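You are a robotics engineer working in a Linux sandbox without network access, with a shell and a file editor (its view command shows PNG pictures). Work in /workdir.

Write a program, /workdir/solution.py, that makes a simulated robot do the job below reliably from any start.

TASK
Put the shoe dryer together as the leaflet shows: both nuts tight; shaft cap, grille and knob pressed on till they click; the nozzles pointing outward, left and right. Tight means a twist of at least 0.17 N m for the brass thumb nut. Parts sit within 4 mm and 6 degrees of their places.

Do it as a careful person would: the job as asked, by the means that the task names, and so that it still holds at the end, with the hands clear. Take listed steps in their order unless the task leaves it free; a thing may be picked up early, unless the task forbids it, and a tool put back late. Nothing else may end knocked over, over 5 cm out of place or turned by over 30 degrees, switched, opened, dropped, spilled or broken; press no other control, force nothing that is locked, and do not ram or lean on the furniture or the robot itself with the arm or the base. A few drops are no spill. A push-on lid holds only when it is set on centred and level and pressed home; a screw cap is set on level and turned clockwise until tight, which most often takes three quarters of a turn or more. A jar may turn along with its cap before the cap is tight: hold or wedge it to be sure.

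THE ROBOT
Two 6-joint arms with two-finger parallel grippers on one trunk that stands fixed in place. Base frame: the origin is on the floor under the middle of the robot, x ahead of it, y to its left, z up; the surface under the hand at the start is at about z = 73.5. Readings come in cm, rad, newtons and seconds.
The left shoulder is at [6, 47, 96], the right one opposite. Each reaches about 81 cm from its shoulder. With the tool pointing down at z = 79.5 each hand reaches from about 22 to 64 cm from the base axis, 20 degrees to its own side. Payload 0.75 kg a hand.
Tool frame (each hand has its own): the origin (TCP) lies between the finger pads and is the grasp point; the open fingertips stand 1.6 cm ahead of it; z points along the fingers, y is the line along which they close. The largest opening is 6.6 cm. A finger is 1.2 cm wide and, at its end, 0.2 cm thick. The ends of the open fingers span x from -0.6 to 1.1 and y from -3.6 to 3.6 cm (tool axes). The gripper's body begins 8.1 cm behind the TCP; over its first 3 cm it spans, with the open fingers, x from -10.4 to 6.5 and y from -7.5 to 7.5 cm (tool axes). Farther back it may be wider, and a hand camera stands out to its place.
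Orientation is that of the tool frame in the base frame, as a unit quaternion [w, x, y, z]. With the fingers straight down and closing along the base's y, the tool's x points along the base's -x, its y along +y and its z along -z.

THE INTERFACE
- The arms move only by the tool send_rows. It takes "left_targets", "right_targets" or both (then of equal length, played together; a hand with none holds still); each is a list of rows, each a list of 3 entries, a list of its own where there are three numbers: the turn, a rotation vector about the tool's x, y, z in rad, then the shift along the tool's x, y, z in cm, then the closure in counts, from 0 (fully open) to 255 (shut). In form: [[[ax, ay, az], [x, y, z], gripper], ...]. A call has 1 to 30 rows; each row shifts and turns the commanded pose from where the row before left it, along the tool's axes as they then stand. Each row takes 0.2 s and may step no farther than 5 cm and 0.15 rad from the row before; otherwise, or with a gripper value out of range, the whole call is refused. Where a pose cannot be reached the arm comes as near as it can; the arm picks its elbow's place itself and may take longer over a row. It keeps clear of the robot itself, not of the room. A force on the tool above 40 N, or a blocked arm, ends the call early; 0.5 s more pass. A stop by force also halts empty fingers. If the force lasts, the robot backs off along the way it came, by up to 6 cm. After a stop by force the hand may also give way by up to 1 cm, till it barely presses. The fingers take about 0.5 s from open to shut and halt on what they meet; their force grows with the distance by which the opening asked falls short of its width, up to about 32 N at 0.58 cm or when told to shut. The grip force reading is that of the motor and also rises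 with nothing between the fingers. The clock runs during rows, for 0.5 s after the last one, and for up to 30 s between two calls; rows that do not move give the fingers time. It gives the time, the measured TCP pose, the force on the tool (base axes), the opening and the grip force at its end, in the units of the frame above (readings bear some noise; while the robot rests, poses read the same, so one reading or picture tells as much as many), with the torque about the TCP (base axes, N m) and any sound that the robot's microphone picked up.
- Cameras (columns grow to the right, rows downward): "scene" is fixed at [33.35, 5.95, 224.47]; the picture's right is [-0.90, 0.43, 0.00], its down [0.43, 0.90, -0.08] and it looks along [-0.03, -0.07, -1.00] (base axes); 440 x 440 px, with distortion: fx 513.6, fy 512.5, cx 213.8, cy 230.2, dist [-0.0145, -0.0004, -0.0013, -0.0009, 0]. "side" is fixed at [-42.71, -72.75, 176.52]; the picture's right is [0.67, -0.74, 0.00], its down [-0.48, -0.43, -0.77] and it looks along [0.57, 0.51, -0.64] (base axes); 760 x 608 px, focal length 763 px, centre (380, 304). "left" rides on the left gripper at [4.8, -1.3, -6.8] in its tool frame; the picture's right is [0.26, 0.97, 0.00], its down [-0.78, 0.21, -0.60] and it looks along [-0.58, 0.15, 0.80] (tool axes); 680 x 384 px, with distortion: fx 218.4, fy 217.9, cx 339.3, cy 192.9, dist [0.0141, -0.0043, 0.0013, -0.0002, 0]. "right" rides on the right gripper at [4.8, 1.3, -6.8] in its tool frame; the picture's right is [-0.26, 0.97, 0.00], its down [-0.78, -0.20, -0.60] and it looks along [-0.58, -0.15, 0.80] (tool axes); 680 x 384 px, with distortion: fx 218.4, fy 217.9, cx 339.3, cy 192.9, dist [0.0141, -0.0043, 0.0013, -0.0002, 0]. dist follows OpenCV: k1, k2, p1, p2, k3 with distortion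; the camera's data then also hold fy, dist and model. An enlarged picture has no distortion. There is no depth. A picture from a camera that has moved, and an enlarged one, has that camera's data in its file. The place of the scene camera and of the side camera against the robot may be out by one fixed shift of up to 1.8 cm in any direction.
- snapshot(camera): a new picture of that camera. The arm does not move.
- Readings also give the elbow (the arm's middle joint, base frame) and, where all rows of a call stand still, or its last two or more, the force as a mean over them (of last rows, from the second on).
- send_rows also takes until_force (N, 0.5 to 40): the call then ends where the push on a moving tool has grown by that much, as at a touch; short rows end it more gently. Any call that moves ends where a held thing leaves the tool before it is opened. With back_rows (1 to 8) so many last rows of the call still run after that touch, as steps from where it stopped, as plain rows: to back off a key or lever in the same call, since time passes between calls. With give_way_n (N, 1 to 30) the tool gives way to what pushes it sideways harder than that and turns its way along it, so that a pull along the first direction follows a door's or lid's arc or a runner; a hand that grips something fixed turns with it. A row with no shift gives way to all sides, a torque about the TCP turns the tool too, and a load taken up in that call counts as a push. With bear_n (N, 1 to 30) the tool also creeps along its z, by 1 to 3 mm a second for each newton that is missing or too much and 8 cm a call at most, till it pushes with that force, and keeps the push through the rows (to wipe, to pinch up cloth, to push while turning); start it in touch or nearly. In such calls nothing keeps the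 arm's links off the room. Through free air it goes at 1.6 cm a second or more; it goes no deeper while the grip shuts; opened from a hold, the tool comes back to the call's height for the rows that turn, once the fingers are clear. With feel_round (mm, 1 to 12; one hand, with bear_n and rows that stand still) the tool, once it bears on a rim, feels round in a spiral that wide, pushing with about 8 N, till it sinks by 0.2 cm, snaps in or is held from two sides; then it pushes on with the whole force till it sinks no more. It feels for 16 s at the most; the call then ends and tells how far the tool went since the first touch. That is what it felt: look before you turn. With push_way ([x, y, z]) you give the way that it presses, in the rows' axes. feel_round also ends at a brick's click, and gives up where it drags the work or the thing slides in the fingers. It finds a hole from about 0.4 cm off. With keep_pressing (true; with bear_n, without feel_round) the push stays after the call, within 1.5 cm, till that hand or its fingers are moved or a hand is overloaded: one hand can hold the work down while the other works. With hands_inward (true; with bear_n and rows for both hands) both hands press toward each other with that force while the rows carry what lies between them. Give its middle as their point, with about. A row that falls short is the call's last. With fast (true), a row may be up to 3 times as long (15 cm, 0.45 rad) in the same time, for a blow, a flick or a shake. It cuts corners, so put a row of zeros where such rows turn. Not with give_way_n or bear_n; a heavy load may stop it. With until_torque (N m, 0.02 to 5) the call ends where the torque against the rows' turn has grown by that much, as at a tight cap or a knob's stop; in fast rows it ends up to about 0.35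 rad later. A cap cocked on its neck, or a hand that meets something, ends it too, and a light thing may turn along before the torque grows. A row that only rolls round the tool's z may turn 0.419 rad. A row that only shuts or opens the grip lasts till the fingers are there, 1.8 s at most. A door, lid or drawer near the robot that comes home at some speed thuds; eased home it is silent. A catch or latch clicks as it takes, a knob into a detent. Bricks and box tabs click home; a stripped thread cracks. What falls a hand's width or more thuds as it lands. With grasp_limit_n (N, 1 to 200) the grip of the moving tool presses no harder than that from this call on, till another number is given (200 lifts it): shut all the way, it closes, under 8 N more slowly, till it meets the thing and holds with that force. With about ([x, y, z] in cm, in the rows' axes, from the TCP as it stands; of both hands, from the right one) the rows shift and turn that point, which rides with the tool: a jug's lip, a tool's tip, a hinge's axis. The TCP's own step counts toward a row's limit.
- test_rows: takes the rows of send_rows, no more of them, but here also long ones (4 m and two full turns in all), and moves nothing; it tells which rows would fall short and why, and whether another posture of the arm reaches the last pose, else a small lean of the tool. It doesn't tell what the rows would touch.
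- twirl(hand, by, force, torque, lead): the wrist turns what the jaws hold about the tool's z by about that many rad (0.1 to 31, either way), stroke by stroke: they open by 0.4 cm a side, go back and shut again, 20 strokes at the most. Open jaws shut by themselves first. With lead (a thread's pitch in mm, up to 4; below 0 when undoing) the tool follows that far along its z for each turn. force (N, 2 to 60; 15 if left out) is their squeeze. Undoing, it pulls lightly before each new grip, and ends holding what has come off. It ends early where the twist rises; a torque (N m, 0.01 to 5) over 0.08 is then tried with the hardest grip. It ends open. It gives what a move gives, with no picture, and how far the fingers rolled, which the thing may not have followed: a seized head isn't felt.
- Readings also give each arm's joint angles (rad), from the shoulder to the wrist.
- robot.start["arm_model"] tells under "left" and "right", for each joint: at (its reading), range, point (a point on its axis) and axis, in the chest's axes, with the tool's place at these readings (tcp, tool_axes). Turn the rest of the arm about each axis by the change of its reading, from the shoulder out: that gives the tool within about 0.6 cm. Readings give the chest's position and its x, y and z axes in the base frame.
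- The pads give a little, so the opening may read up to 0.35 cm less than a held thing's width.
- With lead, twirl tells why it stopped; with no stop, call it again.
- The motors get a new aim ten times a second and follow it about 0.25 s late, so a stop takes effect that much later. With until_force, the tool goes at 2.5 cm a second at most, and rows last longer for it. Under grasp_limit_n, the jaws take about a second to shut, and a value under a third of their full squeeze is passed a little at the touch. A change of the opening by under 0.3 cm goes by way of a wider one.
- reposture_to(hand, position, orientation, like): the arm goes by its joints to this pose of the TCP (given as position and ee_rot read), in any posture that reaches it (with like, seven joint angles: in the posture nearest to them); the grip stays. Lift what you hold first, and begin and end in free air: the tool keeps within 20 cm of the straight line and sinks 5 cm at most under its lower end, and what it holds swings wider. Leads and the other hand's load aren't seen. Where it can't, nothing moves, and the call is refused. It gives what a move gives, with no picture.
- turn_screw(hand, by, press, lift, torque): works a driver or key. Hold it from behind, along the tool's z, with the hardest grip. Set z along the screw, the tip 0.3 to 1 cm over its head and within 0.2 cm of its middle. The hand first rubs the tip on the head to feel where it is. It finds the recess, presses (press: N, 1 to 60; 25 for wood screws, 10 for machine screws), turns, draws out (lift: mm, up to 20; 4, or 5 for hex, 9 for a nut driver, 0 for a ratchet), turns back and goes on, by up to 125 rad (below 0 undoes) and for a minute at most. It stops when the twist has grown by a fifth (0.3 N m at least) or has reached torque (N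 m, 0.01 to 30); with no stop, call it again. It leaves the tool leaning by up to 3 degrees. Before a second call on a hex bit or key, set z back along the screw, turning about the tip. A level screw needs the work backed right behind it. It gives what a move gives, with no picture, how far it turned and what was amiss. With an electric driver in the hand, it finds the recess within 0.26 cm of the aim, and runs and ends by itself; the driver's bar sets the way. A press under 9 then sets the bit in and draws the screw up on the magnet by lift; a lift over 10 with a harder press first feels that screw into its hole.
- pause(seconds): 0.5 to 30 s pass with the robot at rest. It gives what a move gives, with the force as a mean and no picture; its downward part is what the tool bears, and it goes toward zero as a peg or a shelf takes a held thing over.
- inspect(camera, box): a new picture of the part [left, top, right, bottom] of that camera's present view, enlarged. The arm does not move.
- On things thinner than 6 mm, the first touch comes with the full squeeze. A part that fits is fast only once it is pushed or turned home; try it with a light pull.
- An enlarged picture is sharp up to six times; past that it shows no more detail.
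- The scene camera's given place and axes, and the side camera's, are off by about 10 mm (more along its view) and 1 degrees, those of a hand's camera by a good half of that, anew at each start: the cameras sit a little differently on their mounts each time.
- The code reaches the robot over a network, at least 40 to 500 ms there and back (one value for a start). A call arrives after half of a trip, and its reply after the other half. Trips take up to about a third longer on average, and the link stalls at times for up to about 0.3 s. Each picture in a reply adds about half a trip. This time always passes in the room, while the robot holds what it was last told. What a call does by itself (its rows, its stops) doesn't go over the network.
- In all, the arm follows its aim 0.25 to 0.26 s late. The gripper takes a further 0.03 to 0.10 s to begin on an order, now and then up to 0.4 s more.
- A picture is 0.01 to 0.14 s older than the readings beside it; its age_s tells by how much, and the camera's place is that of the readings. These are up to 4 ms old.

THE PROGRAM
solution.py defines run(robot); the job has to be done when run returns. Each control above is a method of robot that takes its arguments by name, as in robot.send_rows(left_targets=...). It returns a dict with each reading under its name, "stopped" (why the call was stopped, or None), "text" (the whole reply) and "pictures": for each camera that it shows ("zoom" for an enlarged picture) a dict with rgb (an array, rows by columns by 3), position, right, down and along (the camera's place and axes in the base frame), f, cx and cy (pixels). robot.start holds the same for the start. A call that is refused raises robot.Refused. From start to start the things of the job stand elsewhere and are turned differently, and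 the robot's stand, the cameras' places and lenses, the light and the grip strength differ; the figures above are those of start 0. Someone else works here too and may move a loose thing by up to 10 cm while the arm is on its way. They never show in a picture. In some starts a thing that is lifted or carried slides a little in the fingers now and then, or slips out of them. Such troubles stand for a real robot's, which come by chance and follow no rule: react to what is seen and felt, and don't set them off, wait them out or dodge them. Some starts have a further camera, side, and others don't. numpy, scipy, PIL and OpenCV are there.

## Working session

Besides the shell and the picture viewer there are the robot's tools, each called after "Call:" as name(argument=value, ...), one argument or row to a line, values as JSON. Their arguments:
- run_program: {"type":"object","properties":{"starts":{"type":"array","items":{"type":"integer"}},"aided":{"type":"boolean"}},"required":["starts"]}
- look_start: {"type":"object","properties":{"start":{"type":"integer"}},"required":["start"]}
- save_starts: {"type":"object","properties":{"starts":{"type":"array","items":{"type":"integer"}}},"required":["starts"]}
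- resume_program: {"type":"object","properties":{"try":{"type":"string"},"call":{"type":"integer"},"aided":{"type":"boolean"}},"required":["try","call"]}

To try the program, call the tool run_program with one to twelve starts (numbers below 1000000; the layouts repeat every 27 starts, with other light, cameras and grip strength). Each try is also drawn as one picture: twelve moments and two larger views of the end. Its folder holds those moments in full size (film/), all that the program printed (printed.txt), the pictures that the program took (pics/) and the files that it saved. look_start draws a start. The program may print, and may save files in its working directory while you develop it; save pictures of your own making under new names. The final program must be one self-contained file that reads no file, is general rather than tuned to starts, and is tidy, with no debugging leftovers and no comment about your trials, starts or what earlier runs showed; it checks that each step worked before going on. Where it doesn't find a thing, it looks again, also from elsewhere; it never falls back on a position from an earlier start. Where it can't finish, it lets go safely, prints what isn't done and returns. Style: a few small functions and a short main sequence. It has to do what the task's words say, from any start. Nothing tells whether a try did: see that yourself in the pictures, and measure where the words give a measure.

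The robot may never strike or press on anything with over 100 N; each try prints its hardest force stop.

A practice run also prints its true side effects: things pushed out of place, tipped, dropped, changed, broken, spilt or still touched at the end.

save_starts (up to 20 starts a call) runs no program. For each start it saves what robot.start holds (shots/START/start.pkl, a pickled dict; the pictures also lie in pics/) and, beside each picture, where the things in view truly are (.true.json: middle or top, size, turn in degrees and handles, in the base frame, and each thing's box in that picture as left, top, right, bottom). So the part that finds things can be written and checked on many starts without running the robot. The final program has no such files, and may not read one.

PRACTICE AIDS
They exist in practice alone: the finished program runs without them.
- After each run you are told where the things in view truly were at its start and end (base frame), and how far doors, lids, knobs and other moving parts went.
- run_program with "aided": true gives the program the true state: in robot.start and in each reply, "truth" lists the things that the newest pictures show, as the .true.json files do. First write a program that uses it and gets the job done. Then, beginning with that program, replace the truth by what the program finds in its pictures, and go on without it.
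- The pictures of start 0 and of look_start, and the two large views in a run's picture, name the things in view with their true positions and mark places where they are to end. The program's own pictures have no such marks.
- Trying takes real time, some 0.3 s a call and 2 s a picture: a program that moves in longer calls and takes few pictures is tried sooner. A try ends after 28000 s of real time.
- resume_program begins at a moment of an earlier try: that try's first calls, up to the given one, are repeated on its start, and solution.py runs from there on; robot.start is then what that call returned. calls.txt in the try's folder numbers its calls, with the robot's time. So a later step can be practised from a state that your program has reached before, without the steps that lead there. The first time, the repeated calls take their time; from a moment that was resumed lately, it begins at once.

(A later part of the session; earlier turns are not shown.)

```bash
cd /workdir && cat src/g_plan.py src/h_bench.py
```

```text
# ---------------------------------------------------------------- planning grips

Grip = collections.namedtuple("Grip", "width heights depth floor aside", defaults=[0.38])
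GRIPS = {  # what is pinched: its width, the heights to pinch at, how far out on the pads, the tips' lowest height
    "fan": Grip(5.4, [1.0], 0.9, 0.2),
    "cap": Grip(1.4, [0.75], 1.15, 0.25),
    "filter": Grip(0.8, [4.1], 0.8, 3.0),
    "pot": Grip(4.0, [2.9], 0.6, 1.5),
    "lid": Grip(5.1, [0.2], 1.45, 0.0),
    "nut": Grip(2.38, [1.1], 0.85, 0.25, 0.3),
    "grille": Grip(5.6, [0.75], 1.25, 0.38),
    "knob": Grip(2.4, [0.8], 1.1, 0.25),
    "long tube": Grip(3.4, [10.3, 8.0, 5.0, 11.6], 0.6, 1.0),
    "short tube": Grip(3.4, [4.6, 2.6, 5.6], 0.6, 0.8),
    "nozzle": Grip(3.44, [1.6, 2.5], 0.7, 0.25),
}
SPOUT = (1.9, 0, 5.6)
PADS = np.array([0.3, 0, 1.05])
THREAD = 0.6
WALL = Grip(0.4, [5.0], 0.6, 3.0)
ROUND = ("fan", "cap", "pot", "nut", "grille", "knob", "long tube", "short tube")
TIPPY = {"filter": 15, "nozzle": 6}
SNAPPING = ("cap", "grille", "knob")
DOWNWARD = about_y(math.pi)


class Thing:
    """A thing on the bench; slot is where it has been fitted, fast whether it clicked or is tight."""

    def __init__(self, kind, T):
        self.kind, self.shape, self.T = kind, SHAPES[kind], T
        self.slot, self.fast, self.turned = None, False, 0.0

    def hulls(self, T=None):
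        return [hull.moved(self.T if T is None else T) for hull in self.shape.hulls]

    def middle(self):
        return carry(self.T, self.shape.middle)


class Terrain:
    """A height map of the bench, widened by growing margins, and tool poses that led to trouble."""

    CELL, LOW, SIZE = 0.2, np.array([-4, -95]), np.array([520, 950])
    MARGINS = (0, 0.2, 0.4, 0.8, 1.2, 1.8, 2.6, 3.6)

    def __init__(self, ground, hulls, failed=()):
        top, self.failed = ground.copy(), failed
        for hull in hulls:
            (i0, j0), (i1, j1) = self.cells(hull.corners.min(0)), self.cells(hull.corners.max(0)) + 1
            xy = self.LOW + self.CELL * (np.stack(np.mgrid[i0:i1, j0:j1], -1) + 0.5)
            planes = hull.planes[hull.planes[:, 2] > 0.05]
            roof = (-(xy @ planes[:, :2].T + planes[:, 3] - 0.1 * norm(planes[:, :2], axis=1)) / planes[:, 2]).min(-1)
            covered = np.zeros(roof.shape, np.uint8)
            cv2.fillConvexPoly(covered, cv2.convexHull((self.cells(hull.corners) - (i0, j0))[:, ::-1].astype(np.int32)), 1)
            np.maximum(top[i0:i1, j0:j1], np.minimum(roof, hull.corners[:, 2].max()) * covered, out=top[i0:i1, j0:j1])
        self.levels = [top]
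        for k in range(1, round(self.MARGINS[-1] / self.CELL) + 1):
            top = cv2.dilate(top, cv2.getStructuringElement(cv2.MORPH_CROSS if k % 2 else cv2.MORPH_RECT, (3, 3)))
            if round(k * self.CELL, 1) in self.MARGINS:
                self.levels.append(top)

    @classmethod
    def cells(cls, points):
        return np.clip(((points[..., :2] - cls.LOW) / cls.CELL).astype(int), 0, cls.SIZE - 1)

    def clearance(self, points):
        """The level room round each set of points; below zero where one lies in something."""
        index, z = self.cells(points) @ (self.SIZE[1], 1), points[..., 2]
        room = np.full(points.shape[:-2], -1.0)
        for margin, level in zip(self.MARGINS, self.levels):
            room[(z > level.take(index)).all(-1)] = margin
        return room


def carry_all(poses, points):
    return points @ np.swapaxes(poses[..., :3, :3], -1, -2) + poses[..., None, :3, 3]


def opening(kind, slack=None):
    return min(OPEN, GRIPS[kind].width + (slack or (0.7 if kind == "filter" else 1.1)))


def pinch(grip, place, yaw, lean):
    """The tool's pose whose pads meet at place, leaning about the line along which they close."""
    T = pose(place, about_z(yaw) @ about_y(lean) @ DOWNWARD) @ pose((-grip.aside, 0, -grip.depth))
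    return shifted(T, UP * max(0, grip.floor - carry(T, hand_points(grip.width)[:12])[:, 2].min()))


@functools.cache
def grips_of(kind):
    """Tool poses in the thing's frame: one row for each way to hold it, one column for each
    turn of the thing that makes no difference."""
    grip, shape = GRIPS[kind], SHAPES[kind]
    leans = np.array([0, 7, 15, 22, 30, 37, 44, 50, 57, 65, 75, 90]) * DEG
    places, yaws, turns = [(0, 0, z) for z in grip.heights], [0], range(0, 360, 12)
    if kind == "nozzle":
        yaws, turns = np.arange(0, 360, 15) * DEG, [0]
    elif kind == "filter":
        turns = [0, 180]
    elif kind == "lid":
        places, yaws, turns = [(0, k * 4.93, grip.heights[0]) for k in (-1, 1)], [0, math.pi], [0]
    stances = list(itertools.product(places, yaws)) + [(SPOUT, yaw) for yaw in (0, math.pi) if kind == "nozzle"]
    grips = [pinch(grip, place, yaw, lean) for place, yaw in stances for lean in np.r_[leans, -leans[1:]]]
    skin = np.r_[hand_points(opening(kind, 1.8))[:48], hand_points(grip.width + 0.3)[48:]]
    if kind != "lid":
        grips = [G for G in grips if min(hull.gap(carry(G, skin)).min() for hull in shape.hulls) > 0.15
                 and carry(inv(G), shape.corners)[:, 2].min() > -6]
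    return np.array([[flat(0, 0, 0, a * DEG) @ G for a in turns] for G in grips])


def rests_of(kind):
    """Attitudes in which a thing can be set down."""
    turns = [flat(0, 0, 0, a * DEG) for a in (range(0, 360, 45) if kind in ("nozzle", "filter", "lid") else [0])]
    downs = FALLEN[kind][:2] if kind == "nozzle" else []
    return turns + [T @ pose(axes=between(np.array(down), -UP)) for T in turns for down in downs]


def backed(T, distance):
    return T @ pose((0, 0, -distance))


def crowding(tools, terrain, width):
    """A cost for the hand's nearness to things; infinite where it is blocked, or its way out is."""
    skin = hand_points(width)
    points = carry_all(tools, np.r_[skin, skin[skin[:, 2] < -14][::2] - (0, 0, 6)])
    points[..., 24:, 2] -= 0.4
    room = terrain.clearance(points)
    return np.where(room < 0.2, np.inf, 1.5 / (room + 0.1).clip(0.1))


def efforts(chain, tools, terrain, width):
    """What it costs to go to these tool poses; infinite where they are out of reach or blocked."""
    cost = chain.strain(tools) + 2.5 * (1 + tools[..., 2, 2]).clip(0) ** 0.5
    some = np.isfinite(cost)
    near = tools[some]
    cost[some] += 0.4 * (chain.strain(near + pose(3 * UP) - np.eye(4)).clip(0, 9) + chain.strain(backed(near, 5)).clip(0, 9))
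    if terrain is not None:
        cost[some] += np.where(terrain.clearance(chain.forearm(near)) < 2.6, np.inf, crowding(near, terrain, width))
        for T in terrain.failed:
            unlike = ((near - T) ** 2)[:, :3, :3].sum((1, 2))
            cost[some] += 4 * np.exp(-unlike / 0.3) * (norm((near - T)[:, :3, 3], axis=1) < 7)
    return cost


def best_turns(chain, kind, T, terrain, extra=0):
    """For each grip of a thing at T: its least cost and the tool's pose for that."""
    grips = grips_of(kind)
    tools = T @ grips
    unsure = 3 * (kind == "nozzle") * (grips[..., 2, 3] > 4.5) + 5 * (kind == "filter") * grips[..., 2, 0].clip(0)
    cost = efforts(chain, tools, terrain, opening(kind)) + extra + unsure
    return cost.min(1), tools[np.arange(len(tools)), cost.argmin(1)]


# ---------------------------------------------------------------- planning moves

Slot = collections.namedtuple("Slot", "kind place rim")
SLOTS = {  # each part's place on the housing, and the height at which it first meets its seat
    "fan": [Slot("fan", flat(0, 0, 1.8), 4.75)],
    "cap": [Slot("cap", flat(0, 0, 4.0), 4.75)],
    "filter": [Slot("filter", flat(x, y, 0.4, math.pi / 2), 3.4) for x, y in GUIDES],
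    "pot": [Slot("pot", flat(x, y, 0.55), 1.5) for x, y in RINGS],
    "lid": [Slot("lid", flat(0, 0, RIM), 7.85)],
    "nut": [Slot("nut", flat(x, y, DECK + THREAD), 7.85) for x, y in STUDS],
    "grille": [Slot("grille", flat(0, 0, DECK - 0.28), DECK)],
    "knob": [Slot("knob", flat(*TIMER, DECK), 7.3)],
    "tube": [Slot("long tube" if y > 0 else "short tube", flat(x, y, DECK), 8.6) for x, y in SPIGOTS],
    "nozzle": [Slot("nozzle", flat(x, y, z - 2.3, math.pi * (x < 0)), z)
               for x, y in SPIGOTS for z in [DECK + (14.2 if y > 0 else 8.2)]],
}
ALL_SLOTS = [slot for slots in SLOTS.values() for slot in slots]
Move = collections.namedtuple("Move", "cost thing side pick goal slot")
NO_MOVE = Move(np.inf, None, None, None, None, None)


def cheapest(moves):
    return min(moves, key=lambda move: move.cost, default=NO_MOVE)


def tippy(kind, T):
    return TIPPY.get(kind, 0) * (T[2, 2] > 0.9)


def box_gaps(T, points):
    """How far the points lie outside the footprint of a housing at T."""
    local = abs((points - T[..., None, :2, 3]) @ T[..., :2, :2]) - (13.5, 7.5)
    return norm(np.maximum(local, 0), axis=-1) + np.minimum(local.max(-1), 0)


class Bench:
    """What stands where, and how it can be moved."""

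    def __init__(self, chains):
        self.chains, self.things, self.reserved, self.failed, self.ghosts = chains, [], [], [], []
        self.ground, self.table = np.full(Terrain.SIZE, TABLE - 0.1, np.float32), np.zeros(Terrain.SIZE, bool)
        self.grid = table_grid(Terrain.CELL, *[(a + 0.1, a + Terrain.CELL * n) for a, n in zip(Terrain.LOW, Terrain.SIZE)])

    def all(self, kind):
        return [thing for thing in self.things if thing.kind == kind]

    def loose(self, kind=None):
        return [t for t in self.things if t.kind in GRIPS and t.slot is None and kind in (None, t.kind)]

    def missing(self, kind):
        return KINDS[kind].count - len(self.all(kind))

    @property
    def housing(self):
        return self.all("housing")[0]

    def fitted(self, slot):
        return next((thing for thing in self.things if thing.slot is slot), None)

    def on_housing(self, thing):
        return box_gaps(self.housing.T, thing.middle()[None, :2])[0] < 0.5

    def furnish(self):
        """Add the filters' stand, and lift what stands on the rack."""
        filters = self.all("filter")
        if len(filters) == 2 and not self.all("stand") and norm(filters[0].middle() - filters[1].middle()) < 6:
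            x, y, _ = (filters[0].middle() + filters[1].middle()) / 2
            self.things.append(Thing("stand", flat(x, y, TABLE, yaw_of(filters[0].T))))
        for rack, thing in itertools.product(self.all("rack"), self.loose()):
            if (abs(carry(inv(rack.T), thing.T[:3, 3])) < (12.9, 2.7, 2)).all() and thing.T[2, 2] > 0.98:
                thing.T[2, 3] = TABLE + 0.8

    def terrain(self, *without):
        hulls = [hull for thing in self.things if thing not in without for hull in thing.hulls()]
        return Terrain(self.ground, PLATFORM.hulls + hulls, self.failed)

    def options(self, kind, T, terrain, extra=0):
        return {side: best_turns(chain, kind, T, terrain, extra) for side, chain in self.chains.items()}

    def seatings(self, kind, goal, terrain, extra=0):
        """Per arm, the cost of seating a part with each grip."""
        leans = np.arccos(-grips_of(kind)[:, 0, 2, 2].clip(-1, 1))
        return {side: cost + leans for side, (cost, _) in self.options(kind, goal, terrain, extra).items()}

    def strokes(self, T, terrain):
        """The best way to spin a nut at T: its cost, the arm, the tool's first pose and the free angle."""
        spins, ways = np.linspace(-2.7, 2.7, 19), []
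        for (side, chain), lean in itertools.product(self.chains.items(), (0, 3, 6)):
            x, y, _ = T[:3, 3] - chain.shoulder
            axis = pose(T[:3, 3] + 0.65 * UP, about_z(math.atan2(y, x)) @ about_y(-lean * DEG) @ DOWNWARD)
            tools = np.array([axis @ flat(0, 0, 0, spin) @ pose(-PADS) for spin in spins])
            cost = efforts(chain, tools, terrain, 3.8)
            ways += [(cost[k:k + n + 1].mean() + lean / 2 + 20 / n, side, tools[k], spins[k + n] - spins[k])
                     for n in (13, 10, 7, 4) for k in range(len(spins) - n)]
        return min(ways, key=lambda way: way[0])

    def joined(self, thing, picks, puts, goal, slot=None):
        moves = []
        for side, (cost, tools) in picks.items():
            best = np.argmin(cost + puts[side])
            moves.append(Move(cost[best] + puts[side][best], thing, side, tools[best], goal, slot))
        return cheapest(moves)

    def direct(self, thing, slot, terrain):
        goal = self.housing.T @ slot.place
        return self.joined(thing, self.options(thing.kind, thing.T, terrain),
                           self.seatings(thing.kind, goal, terrain), goal, slot)

    def relay(self, thing, slot, terrain):
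        """The best move to a free seat, in any turn, from which the thing can go on to the slot."""
        kind, moves = thing.kind, []
        picks, seats = self.options(kind, thing.T, terrain), self.seatings(kind, self.housing.T @ slot.place, terrain)
        for other, yaw in itertools.product(ALL_SLOTS, range(0, 360, 45) if kind == "nozzle" else [0]):
            stop = other._replace(place=other.place @ flat(0, 0, 0, yaw * DEG))
            if other.kind == kind and not self.fitted(other) and norm(self.housing.T @ stop.place - thing.T) > 0.6:
                puts = self.seatings(kind, self.housing.T @ stop.place, terrain)
                move = self.joined(thing, picks, puts, self.housing.T @ stop.place, stop)
                moves.append(move._replace(cost=move.cost + min((puts[side] + seats[side]).min() for side in SIDES)))
        return cheapest(moves)

    def free_spots(self, thing, terrain, shun):
        """Roomy places on the table within easy reach, with what speaks against each."""
        bare = (terrain.levels[0] < TABLE) & self.table
        for T in self.reserved:
            bare &= box_gaps(T, self.grid[..., :2]) > 1.5
        room = Terrain.CELL * cv2.distanceTransform(bare.astype(np.uint8), cv2.DIST_L2, 3)[::8, ::8]
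        places = self.grid[::8, ::8]
        room = room - norm(thing.shape.corners[:, :2], axis=1).max()
        far = np.min([norm(places - chain.shoulder, axis=2) for chain in self.chains.values()], 0)
        cost = 6 / room.clip(0.1, 6) + 0.15 * np.maximum(far - 60, 0) + 0.3 * np.maximum(27 - places[..., 0], 0)
        cost[(room < 1.0) | (abs(places[..., 1]) > 54) | (far > 72)] = np.inf
        for place in shun:
            cost += 0.5 * np.maximum(16 - norm(places[..., :2] - place[:2], axis=2), 0)
        while np.isfinite(cost.min()):
            best = np.unravel_index(cost.argmin(), cost.shape)
            yield cost[best], places[best]
            cost[norm(places - places[best], axis=2) < 6] = np.inf

    def detour(self, thing, goals, terrain, shun=()):
        """The best move to a spot on the table from which the thing can go on to one of the goals."""
        kind, moves = thing.kind, []
        picks = self.options(kind, thing.T, terrain)
        if not any(np.isfinite(cost).any() for cost, _ in picks.values()):
            return NO_MOVE
        seats = [self.seatings(kind, goal, terrain) for goal in goals]
        for against, place in itertools.islice(self.free_spots(thing, terrain, shun), 24 if kind != "nozzle" else 9):
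            for rest in rests_of(kind):
                T = resting(kind, shifted(rest, place), 0)
                puts = {side: cost for side, (cost, _) in self.options(kind, T, terrain).items()}
                move = self.joined(thing, picks, puts, T)
                onward = min((puts[side] + seat[side]).min() for side in SIDES for seat in seats)
                moves.append(move._replace(cost=move.cost + against + min(onward, 30 - 11 * T[2, 2]) + tippy(kind, T)))
        return cheapest(moves)

    def parking(self, thing, chain, held):
        """Where a held thing can be set down."""
        terrain = self.terrain(thing)
        spots = [(against + tippy(thing.kind, rest), resting(thing.kind, shifted(rest, place), 0))
                 for against, place in itertools.islice(self.free_spots(thing, terrain, ()), 16)
                 for rest in rests_of(thing.kind)]
        turns = np.array([flat(0, 0, 0, a * DEG) for a in (range(0, 360, 12) if thing.kind in ROUND else [0])])
        return min(spots, key=lambda s: s[0] + efforts(chain, s[1] @ turns @ inv(held), terrain, opening(thing.kind)).min())[1]

    def goals(self, kind):
        base = self.reserved[-1] if self.reserved else self.housing.T
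        return [base @ slot.place for slot in ALL_SLOTS if slot.kind == kind]

    def blocker(self, thing, goal, spared):
        """A loose thing that is in the way of picking this one up, or of seating it."""
        def possible(without):
            terrain = self.terrain(thing, *without)
            picks = self.options(thing.kind, thing.T, terrain)
            seats = [np.zeros(1)] if goal is None else self.seatings(thing.kind, goal, terrain).values()
            return min(cost.min() for cost, _ in picks.values()) + min(cost.min() for cost in seats) < 22

        ends = [thing.middle()] + ([] if goal is None else [goal[:3, 3]])
        others = sorted((t for t in self.loose() if t not in spared and t.kind not in ("lid", "filter")),
                        key=lambda t: min(norm(t.middle() - end) for end in ends))[:8]
        if possible([]) or not possible(others):
            return None
        return next((t for t in others if possible([t])), None) or next(
            t for k, t in enumerate(others) if possible(others[:k + 1]))

    def aside(self, thing, shun, spared=()):
        """The next move toward getting a thing out of the way."""
        move = self.detour(thing, self.goals(thing.kind), self.terrain(thing), shun)
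        other = None if move.cost < np.inf or len(spared) > 3 else self.blocker(thing, None, [thing, *spared])
        return self.aside(other, [thing.middle(), *shun], [thing, *spared]) if other else move

    def next_move(self, slot, brushed=()):
        """The next move toward filling a slot; if need be, one that brushes other loose parts."""
        goal, things = self.housing.T @ slot.place, self.loose(slot.kind)
        terrains = {thing: self.terrain(thing, *brushed) for thing in things}
        move = cheapest(self.direct(thing, slot, terrains[thing]) for thing in things)
        if move.cost < 16:
            return move
        staged = cheapest(self.relay(thing, slot, terrains[thing]) for thing in things)
        if slot.kind not in TIPPY or staged.cost > 30:
            staged = cheapest([staged] + [self.detour(thing, [goal], terrains[thing]) for thing in things])
        if min(move.cost, staged.cost - 3) < 30:
            return move if move.cost < staged.cost + 3 else staged
        for thing in things:
            other = None if brushed else self.blocker(thing, goal, [thing])
            aside = self.aside(other, [thing.middle(), goal[:3, 3]], [thing]) if other else NO_MOVE
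            if aside.cost < np.inf:
                return aside
        near = [t for t in self.loose() if min(norm(t.middle() - thing.middle()) for thing in things) < 9]
        best = cheapest([move, staged])
        return best if best.cost < np.inf or brushed else self.next_move(slot, near)

    def in_order(self, slots):
        """Those far from the arm that brings the parts first, and of these the low ones."""
        y = sum(thing.T[1, 3] for thing in self.loose(slots[0].kind))
        shoulder = self.chains["left" if y > 0 else "right"].shoulder
        return sorted(slots, key=lambda s: (-norm((self.housing.T @ s.place)[:2, 3] - shoulder[:2]) // 8, s.rim))

    def toil(self, T, picks, cramps):
        """About what the job costs with the housing at T, given the costs of each pick and of each slot's tightness."""
        total = sum(min(self.strokes(T @ slot.place, None)[0], 60) for slot in SLOTS["nut"])
        for slot, cramp in zip(ALL_SLOTS, cramps):
            seats = self.seatings(slot.kind, T @ slot.place, None, cramp)
            direct = [(picks[thing][side][0] + seats[side]).min() for thing in self.loose(slot.kind) for side in SIDES]
            staged = min(seats[side].min() for side in SIDES) + (30 if slot.kind == "lid" else 12)
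            total += 0.5 * min(*direct, staged, 100)
        return total

    def tugs(self, T, terrain):
        """The best way to slide the housing to T by the wall that leads."""
        way = (self.housing.T[:3, :3].T @ (T[:3, 3] - self.housing.T[:3, 3]))[:2]
        walls, moves = np.array([13.3, 7.3]), []
        front = np.argmax(abs(way) / walls)
        along = np.eye(2)[1 - front]
        for aside in (0, -1.3, 1.3, -2.6, 2.6):
            place = np.clip(way * walls[front] / abs(way[front]) + aside * along, 2 * along - walls, walls - 2 * along)
            grips = np.array([pinch(WALL, (*place, WALL.heights[0]), (turns + (1 - front) / 2) * math.pi, lean * DEG)
                              for turns in (0, 1) for lean in range(-50, 51, 10)])
            for side, chain in self.chains.items():
                cost = efforts(chain, self.housing.T @ grips, terrain, 2.2) + efforts(chain, T @ grips, None, 2.2)
                tool = self.housing.T @ grips[cost.argmin()]
                moves.append(Move(cost.min() + 2 * abs(aside), self.housing, side, tool, T, None))
        return cheapest(moves)

    def swept(self, T):
        return [shifted(self.housing.T, k * (T - self.housing.T)[:3, 3]) for k in np.linspace(0, 1, 9)]

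    def in_path(self, T, points):
        gaps = box_gaps(np.array(self.swept(T)), points[:, :2]).min(1)
        return gaps[1:].min() < min(gaps[0] - 0.1, 1.5)

    def best_site(self):
        """Where the housing should stand so that the arms can do every step."""
        start, fixed = self.housing.T, self.terrain(*self.loose(), *self.all("stand"))
        clear = self.terrain(self.housing, *self.loose(), *self.all("stand"))
        picks = {thing: self.options(thing.kind, thing.T, clear) for thing in self.loose()}
        box = Terrain(np.zeros_like(self.ground), self.housing.hulls())
        cramps = [crowding(start @ slot.place @ grips_of(slot.kind), box, opening(slot.kind)) for slot in ALL_SLOTS]
        clutter = self.grid[::3, ::3][((self.ground > TABLE + 1) | ~self.table)[::3, ::3]]
        clutter = clutter[norm(clutter - start[:3, 3], axis=1) < 45]
        outlines = {t: carry(t.T, np.r_[t.shape.corners, t.shape.edges[::2, :3]]) for t in self.things if t is not self.housing}
        sites = []
        for dx, dy in itertools.product(np.arange(-24, 4, 2), np.arange(-18, 24, 2)):
            T = shifted(start, (dx, dy, 0))
            way = [t for t, points in outlines.items() if self.in_path(T, points)]
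            if math.hypot(dx, dy) > 3 and all(t.kind in ROUND + ("nozzle",) for t in way) and not self.in_path(T, clutter):
                cost = 1 + 0.05 * math.hypot(dx, dy) + 2.5 * len(way) + 0.3 * self.tugs(T, fixed).cost
                sites += [(cost + self.toil(T, picks, cramps), T)] if cost < np.inf else []
        sites = sorted(sites, key=lambda site: site[0])[:14] + [(self.toil(start, picks, cramps), start)]
        return min(sites, key=lambda site: site[0] + self.shut_in(site[1]))[1]

    def shut_in(self, T):
        """A penalty for loose things that the closed housing at T would keep from being picked up."""
        hulls = [h for t in self.all("rack") for h in t.hulls()] + [h.moved(T) for h in SHAPES["closed housing"].hulls]
        terrain = Terrain(self.ground, PLATFORM.hulls + hulls)
        near = [t for t in self.loose() if t.kind != "filter" and box_gaps(T, t.middle()[None, :2])[0] < 16
                and not self.in_path(T, carry(t.T, t.shape.corners))]
        costs = [min(cost.min() for cost, _ in self.options(t.kind, t.T, terrain).values()) for t in near]
        return sum(np.clip(cost - 5, 0, 40) for cost in costs)
```

```bash
cd /workdir && cat src/i_cell.py
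```

```text
# ---------------------------------------------------------------- looking round and getting about

ON_TABLE = doubt((3, 3, 0.05), (0.1, 0.1, 6))


def mosaic(robot, name):
    """A fixed camera's view at three times its size, put together from enlarged parts."""
    height, width = robot.start["pictures"][name]["rgb"].shape[:2]
    w, h = width // 3 + 2, height // 3 + 2
    tiles = [robot.inspect(camera=name, box=[u, v, u + w, v + h])["pictures"]["zoom"]
             for u in (0, (width - w) // 2, width - w) for v in (0, (height - h) // 2, height - h)]
    whole = dict(tiles[0], rgb=np.zeros((3 * height, 3 * width, 3), np.uint8), f=3 * robot.start["pictures"][name]["f"])
    whole["cx"], whole["cy"] = (tiles[0][c] * whole["f"] / tiles[0]["f"] for c in ("cx", "cy"))
    for tile in tiles:
        k = whole["f"] / tile["f"]
        place = np.array([[k, 0, whole["cx"] - k * tile["cx"]], [0, k, whole["cy"] - k * tile["cy"]]])
        cv2.warpAffine(tile["rgb"], place, (3 * width, 3 * height), whole["rgb"], cv2.INTER_LINEAR, cv2.BORDER_TRANSPARENT)
    return whole


def gazes(target, distances):
    """Tool poses that point at a place from above."""
    return np.array([pose(target, about_z(way * DEG) @ about_y(lean * DEG) @ about_z(spin * DEG) @ DOWNWARD) @ pose((0, 0, -far))
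                     for far in distances for lean in (0, 15, 30, 45) for way in range(0, 360 if lean else 1, 30)
                     for spin in range(0, 360, 30)])


class Cell:
    """The robot at its bench."""

    def __init__(self, robot):
        self.robot, self.calibration = robot, Calibration(robot.start)
        self.arms = {side: Arm(robot, side, self.calibration) for side in SIDES}
        self.bench, self.busy, self.edge = Bench(self.calibration.chains), None, None

    def rest_pose(self, arm):
        """A pose aside, or farther back where the arm would hide much of the table from the scene camera."""
        eye, table = self.calibration.mounts["scene"][:3, 3], table_grid(3, (20, 70), (-51, 52)).reshape(-1, 3)
        near, far = (pose((x, math.copysign(y, arm.chain.shoulder[1]), 106), DOWNWARD) for x, y in ((24, 66), (2, 80)))
        hidden = [np.any([hull.hides(table, eye) for hull in arm.hulls(arm.chain.joints(T))], 0).mean() for T in (near, far)]
        return far if hidden[0] > hidden[1] + 0.015 else near

    def use(self, side):
        """Hand out one arm, with the other out of its way; with no side, both are."""
        if self.busy not in (None, side):
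            self.travel(self.arms[self.busy], self.rest_pose(self.arms[self.busy]))
        self.busy = side
        return self.arms.get(side)

    def rising(self, arm, T, height):
        """Joint angles from T upward, drawn in where the arm's reach ends."""
        path = []
        for rise in np.arange(2, height + 1, 2):
            P = shifted(T, rise * UP)
            wrist = arm.chain.wrist(P)
            if wrist[2] > 48:
                break
            most = math.sqrt(max(58.5, norm(arm.chain.wrist(T))) ** 2 - wrist[2] ** 2)
            path.append(arm.joints_for(shifted(P, np.r_[wrist[:2] * min(0, most / norm(wrist[:2]) - 1), 0])))
        return path

    def travel(self, arm, T):
        """Go to T up, across and down, by the roomiest way."""
        terrain = self.bench.terrain(arm.load)
        points = hand_points(round(arm.width, 1))
        if arm.load:
            points = np.r_[points, carry(arm.held, np.r_[arm.load.shape.corners, arm.load.shape.edges[::6, :3]])]

        def risk(path, spare):
            if not path:
                return 0
            tools = np.array([arm.tool(q) for q in path])
            room = terrain.clearance(carry_all(tools, points) - spare * UP)
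            room[terrain.clearance(arm.chain.forearm(tools)) < 2.6] = -1
            return np.where(room < 0, 50, 1 / (room + 0.2) - 0.26).sum() + 0.03 * len(path)

        ups, downs = ([[q] + self.rising(arm, P, h) for h in (0, 4, 8, 12, 18, 24)]
                      for q, P in ((arm.q, arm.tool()), (arm.joints_for(T), T)))
        ups, downs = ([(risk(path[1:], 0), path) for path in paths] for paths in (ups, downs))
        ways = []
        for (up_risk, up), (down_risk, down) in itertools.product(ups, downs):
            across = steps_between(up[-1], down[-1], STRIDE)
            ways.append((up_risk + down_risk + risk(up[-1:] + across, 2.5), up[1:] + across + down[-2::-1]))
        cost, path = min(ways, key=lambda way: way[0])
        print("  travel", arm.side, T[:3, 3], "risk", round(cost, 1), len(path))  #dbg
        stopped = arm.follow(path)
        if stopped:
            raise Trouble(f"the {arm.side} arm was stopped: {stopped}")

    def screened(self, view, *without):
        """The view, knowing what else stands in it."""
        view.blockers += [hull for thing in self.bench.things if thing not in without for hull in thing.hulls()]
        return view

    def shift_housing(self, T):
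        """Take T as the housing's pose; what is fitted goes with it."""
        change = T @ inv(self.bench.housing.T)
        for thing in self.bench.things:
            if thing.slot or thing.kind == "housing":
                thing.T = change @ thing.T

    def landmark(self, view):
        """The shape that the housing shows by now, and the view to see it in."""
        lid = [thing for thing in self.bench.all("lid") if thing.slot]
        return SHAPES["closed housing" if lid else "housing"], self.screened(view, self.bench.housing, *lid)

    def fit_housing(self, view, reach, unsure):
        """The housing's pose in a view: near where it was or, failing that, up to reach cm away."""
        (shape, view), T = self.landmark(view), self.bench.housing.T
        fit = locate(shape, [view], T, unsure, 1.0)
        if fit.score < 0.5 and reach:
            fits = [refine(shape, [view], S, S, unsure) for _, S in distinct(view.best_slides(shape, T, reach), 6)]
            fit = max([fit] + fits, key=lambda f: f.score * (f.count > 0.6 * fit.count) + 0.04 * (f is fit))
        print("  housing", round(fit.score, 2), fit.count, offset(fit.T, T)[:3], offset(fit.T, T)[3:] / DEG)  #dbg
        show(view, (shape, fit.T))  #dbg
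        return fit

    def sight_housing(self, arm, reach):
        """Improve the calibration and the housing's place from the hand camera's view; tell how
        far off the housing was: not at all where too little of it shows, endlessly where it is gone."""
        view, T = arm.look(), self.bench.housing.T
        fit = self.fit_housing(view, reach, doubt(0.7, 1) if self.calibration.settled else doubt(3, 5))
        if fit.count < 100 or fit.score < 0.35:
            return np.inf if fit.count > 200 else 0.0
        self.calibration.see_housing(arm.side, arm.q, view, fit)
        self.shift_housing(self.calibration.housing())
        arm.note(arm.reply)
        return norm(offset(fit.T, T) * (1, 1, 1, 10, 10, 10))

    def study_housing(self, side):
        """Look at the whole housing in postures that differ widely, till two views agree."""
        arm, offs = self.use(side), []
        for _ in range(6):
            tools = gazes(carry(self.bench.housing.T, (0, 0, 4)), (20, 25))
            spins = arm.chain.joints(tools)[:, 5]
            cost = efforts(arm.chain, tools + pose(-6 * UP) - np.eye(4), self.bench.terrain(arm.load), OPEN)
            cost += arm.chain.strain(tools) + 0.5 * abs(spins - arm.q[5])
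            cost += sum(3 * np.exp(-((spins - spin) / 0.9) ** 2) for spin, _ in offs)
            self.travel(arm, tools[cost.argmin()])
            offs.append((arm.q[5], self.sight_housing(arm, 12)))
            if len(offs) > 1 and 0 < offs[-1][1] < 0.8:
                return
        raise Trouble(f"the {side} hand's camera does not find the housing")

    def keep_sight(self, arm):
        """Tell whether the housing is where it was; if not, go and find it anew."""
        steady = self.sight_housing(arm, 3) < 1.2
        if not steady:
            self.study_housing(arm.side)
        return steady

    def overview(self):
        """The scene camera's view, with the arms out of it."""
        self.use(None)
        blockers = PLATFORM.hulls + [hull for arm in self.arms.values() for hull in arm.hulls(arm.q)]
        view = Survey(mosaic(self.robot, "scene"), self.calibration.camera("scene"), blockers)
        view.edge = self.edge = self.edge or view.table_edge()
        view.ghosts = self.bench.ghosts
        view.dump = dict(rgb=view.rgb, f=view.f, cx=view.centre[0], cy=view.centre[1])  #dbg
        return view

    def calibrate(self):
        """Find the housing, and tune the cameras and both arms on it."""
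        self.calibration.forget()
        self.bench.things = []
        for arm in self.arms.values():
            arm.find_fingers()
        view = self.overview()
        T = next(iter(view.take("housing", 1)), None)
        if T is None:
            T = self.search("housing").T
        self.calibration.doubt_housing(0, 0, T)
        view.blockers = []
        self.calibration.see_housing("scene", None, view, refine(SHAPES["housing"], [view], T, T, doubt(1, 1)))
        self.bench.things = [Thing("housing", T)]
        for side in reversed(SIDES):
            self.study_housing(side)
        self.calibration.settled = True

    def take_stock(self):
        """Find all loose things on the table anew; tell whether the housing is where it was."""
        bench, view = self.bench, self.overview()
        bench.things = [thing for thing in bench.things if thing not in bench.loose() or bench.on_housing(thing)]
        fit = self.fit_housing(view, 12, ON_TABLE)
        change = offset(fit.T, bench.housing.T)
        moved = fit.score > 0.25 and (norm(change[:2]) > 0.8 or abs(change[5]) > 2 * DEG)
        if moved:
            self.calibration.doubt_housing(1.0, 2 * DEG, fit.T)
            self.shift_housing(self.calibration.housing())
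        view.claim([hull for thing in bench.things if thing.kind not in ("rack", "stand") for hull in thing.hulls()])
        for kind in list(KINDS)[1:]:
            if bench.missing(kind):
                bench.things += [Thing(kind, T) for T in view.take(kind, bench.missing(kind))]
            if kind == "lid":
                view.claim_backdrop()
        bench.furnish()
        audit(self, view)  #dbg
        view.claim([hull for thing in bench.things for hull in thing.hulls()])
        bench.ground, bench.table = view.clutter(bench.grid)
        return not moved

    def start(self):
        """Take the arms aside, calibrate on a housing that stays put meanwhile, and find the parts."""
        for arm in self.arms.values():
            arm.swing(shifted(arm.tool(), 6 * UP))
            arm.swing(self.rest_pose(arm))
        for _ in range(3):
            self.calibrate()
            if self.take_stock():
                break

    def peer(self, place, distances):
        """Bring a hand's camera over a place; tell the arm."""
        tools, terrain = gazes(place, distances) @ pose((distances[0] / 5, 0, 0)), self.bench.terrain()
        costs = {side: efforts(arm.chain, tools + pose(-3 * UP) - np.eye(4), terrain, OPEN) + arm.chain.strain(tools)
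                 + 0.5 * (side != self.busy) for side, arm in self.arms.items()}
        side = min(costs, key=lambda side: costs[side].min())
        if costs[side].min() == np.inf:
            raise Trouble("no hand can get a view of the place")
        arm = self.use(side)
        arm.closure = 0
        self.travel(arm, tools[costs[side].argmin()])
        return arm

    def scan(self, arm, kind, near, level=0.0):
        """Look for one more thing of this kind in the hand camera's view, at a level over the table."""
        view = self.screened(arm.look(kind=Survey), *[t for t in self.bench.things if level and t.kind in ("housing", "lid")])
        view.claim(view.blockers)
        view.edge, view.level, view.ghosts = self.edge, level, self.bench.ghosts
        found = [Thing(kind, T) for T in view.take(kind, 1, near)]
        show(view, *[(t.shape, t.T) for t in found])  #dbg
        self.bench.things += found
        return found

    def search(self, kind):
        """Go over the whole table with the hands' cameras for a thing that the fixed one does not show."""
        for x, y in [(32, 0), (34, 24), (34, 46), (56, 36), (56, 10), (56, -16), (56, -42), (34, -50), (34, -26)]:
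            place = np.array([x, y, TABLE])
            for thing in self.scan(self.peer(place, (18, 24, 30)), kind, (place, 24)):
                return thing
        raise Trouble(f"no {kind} is to be seen")
```

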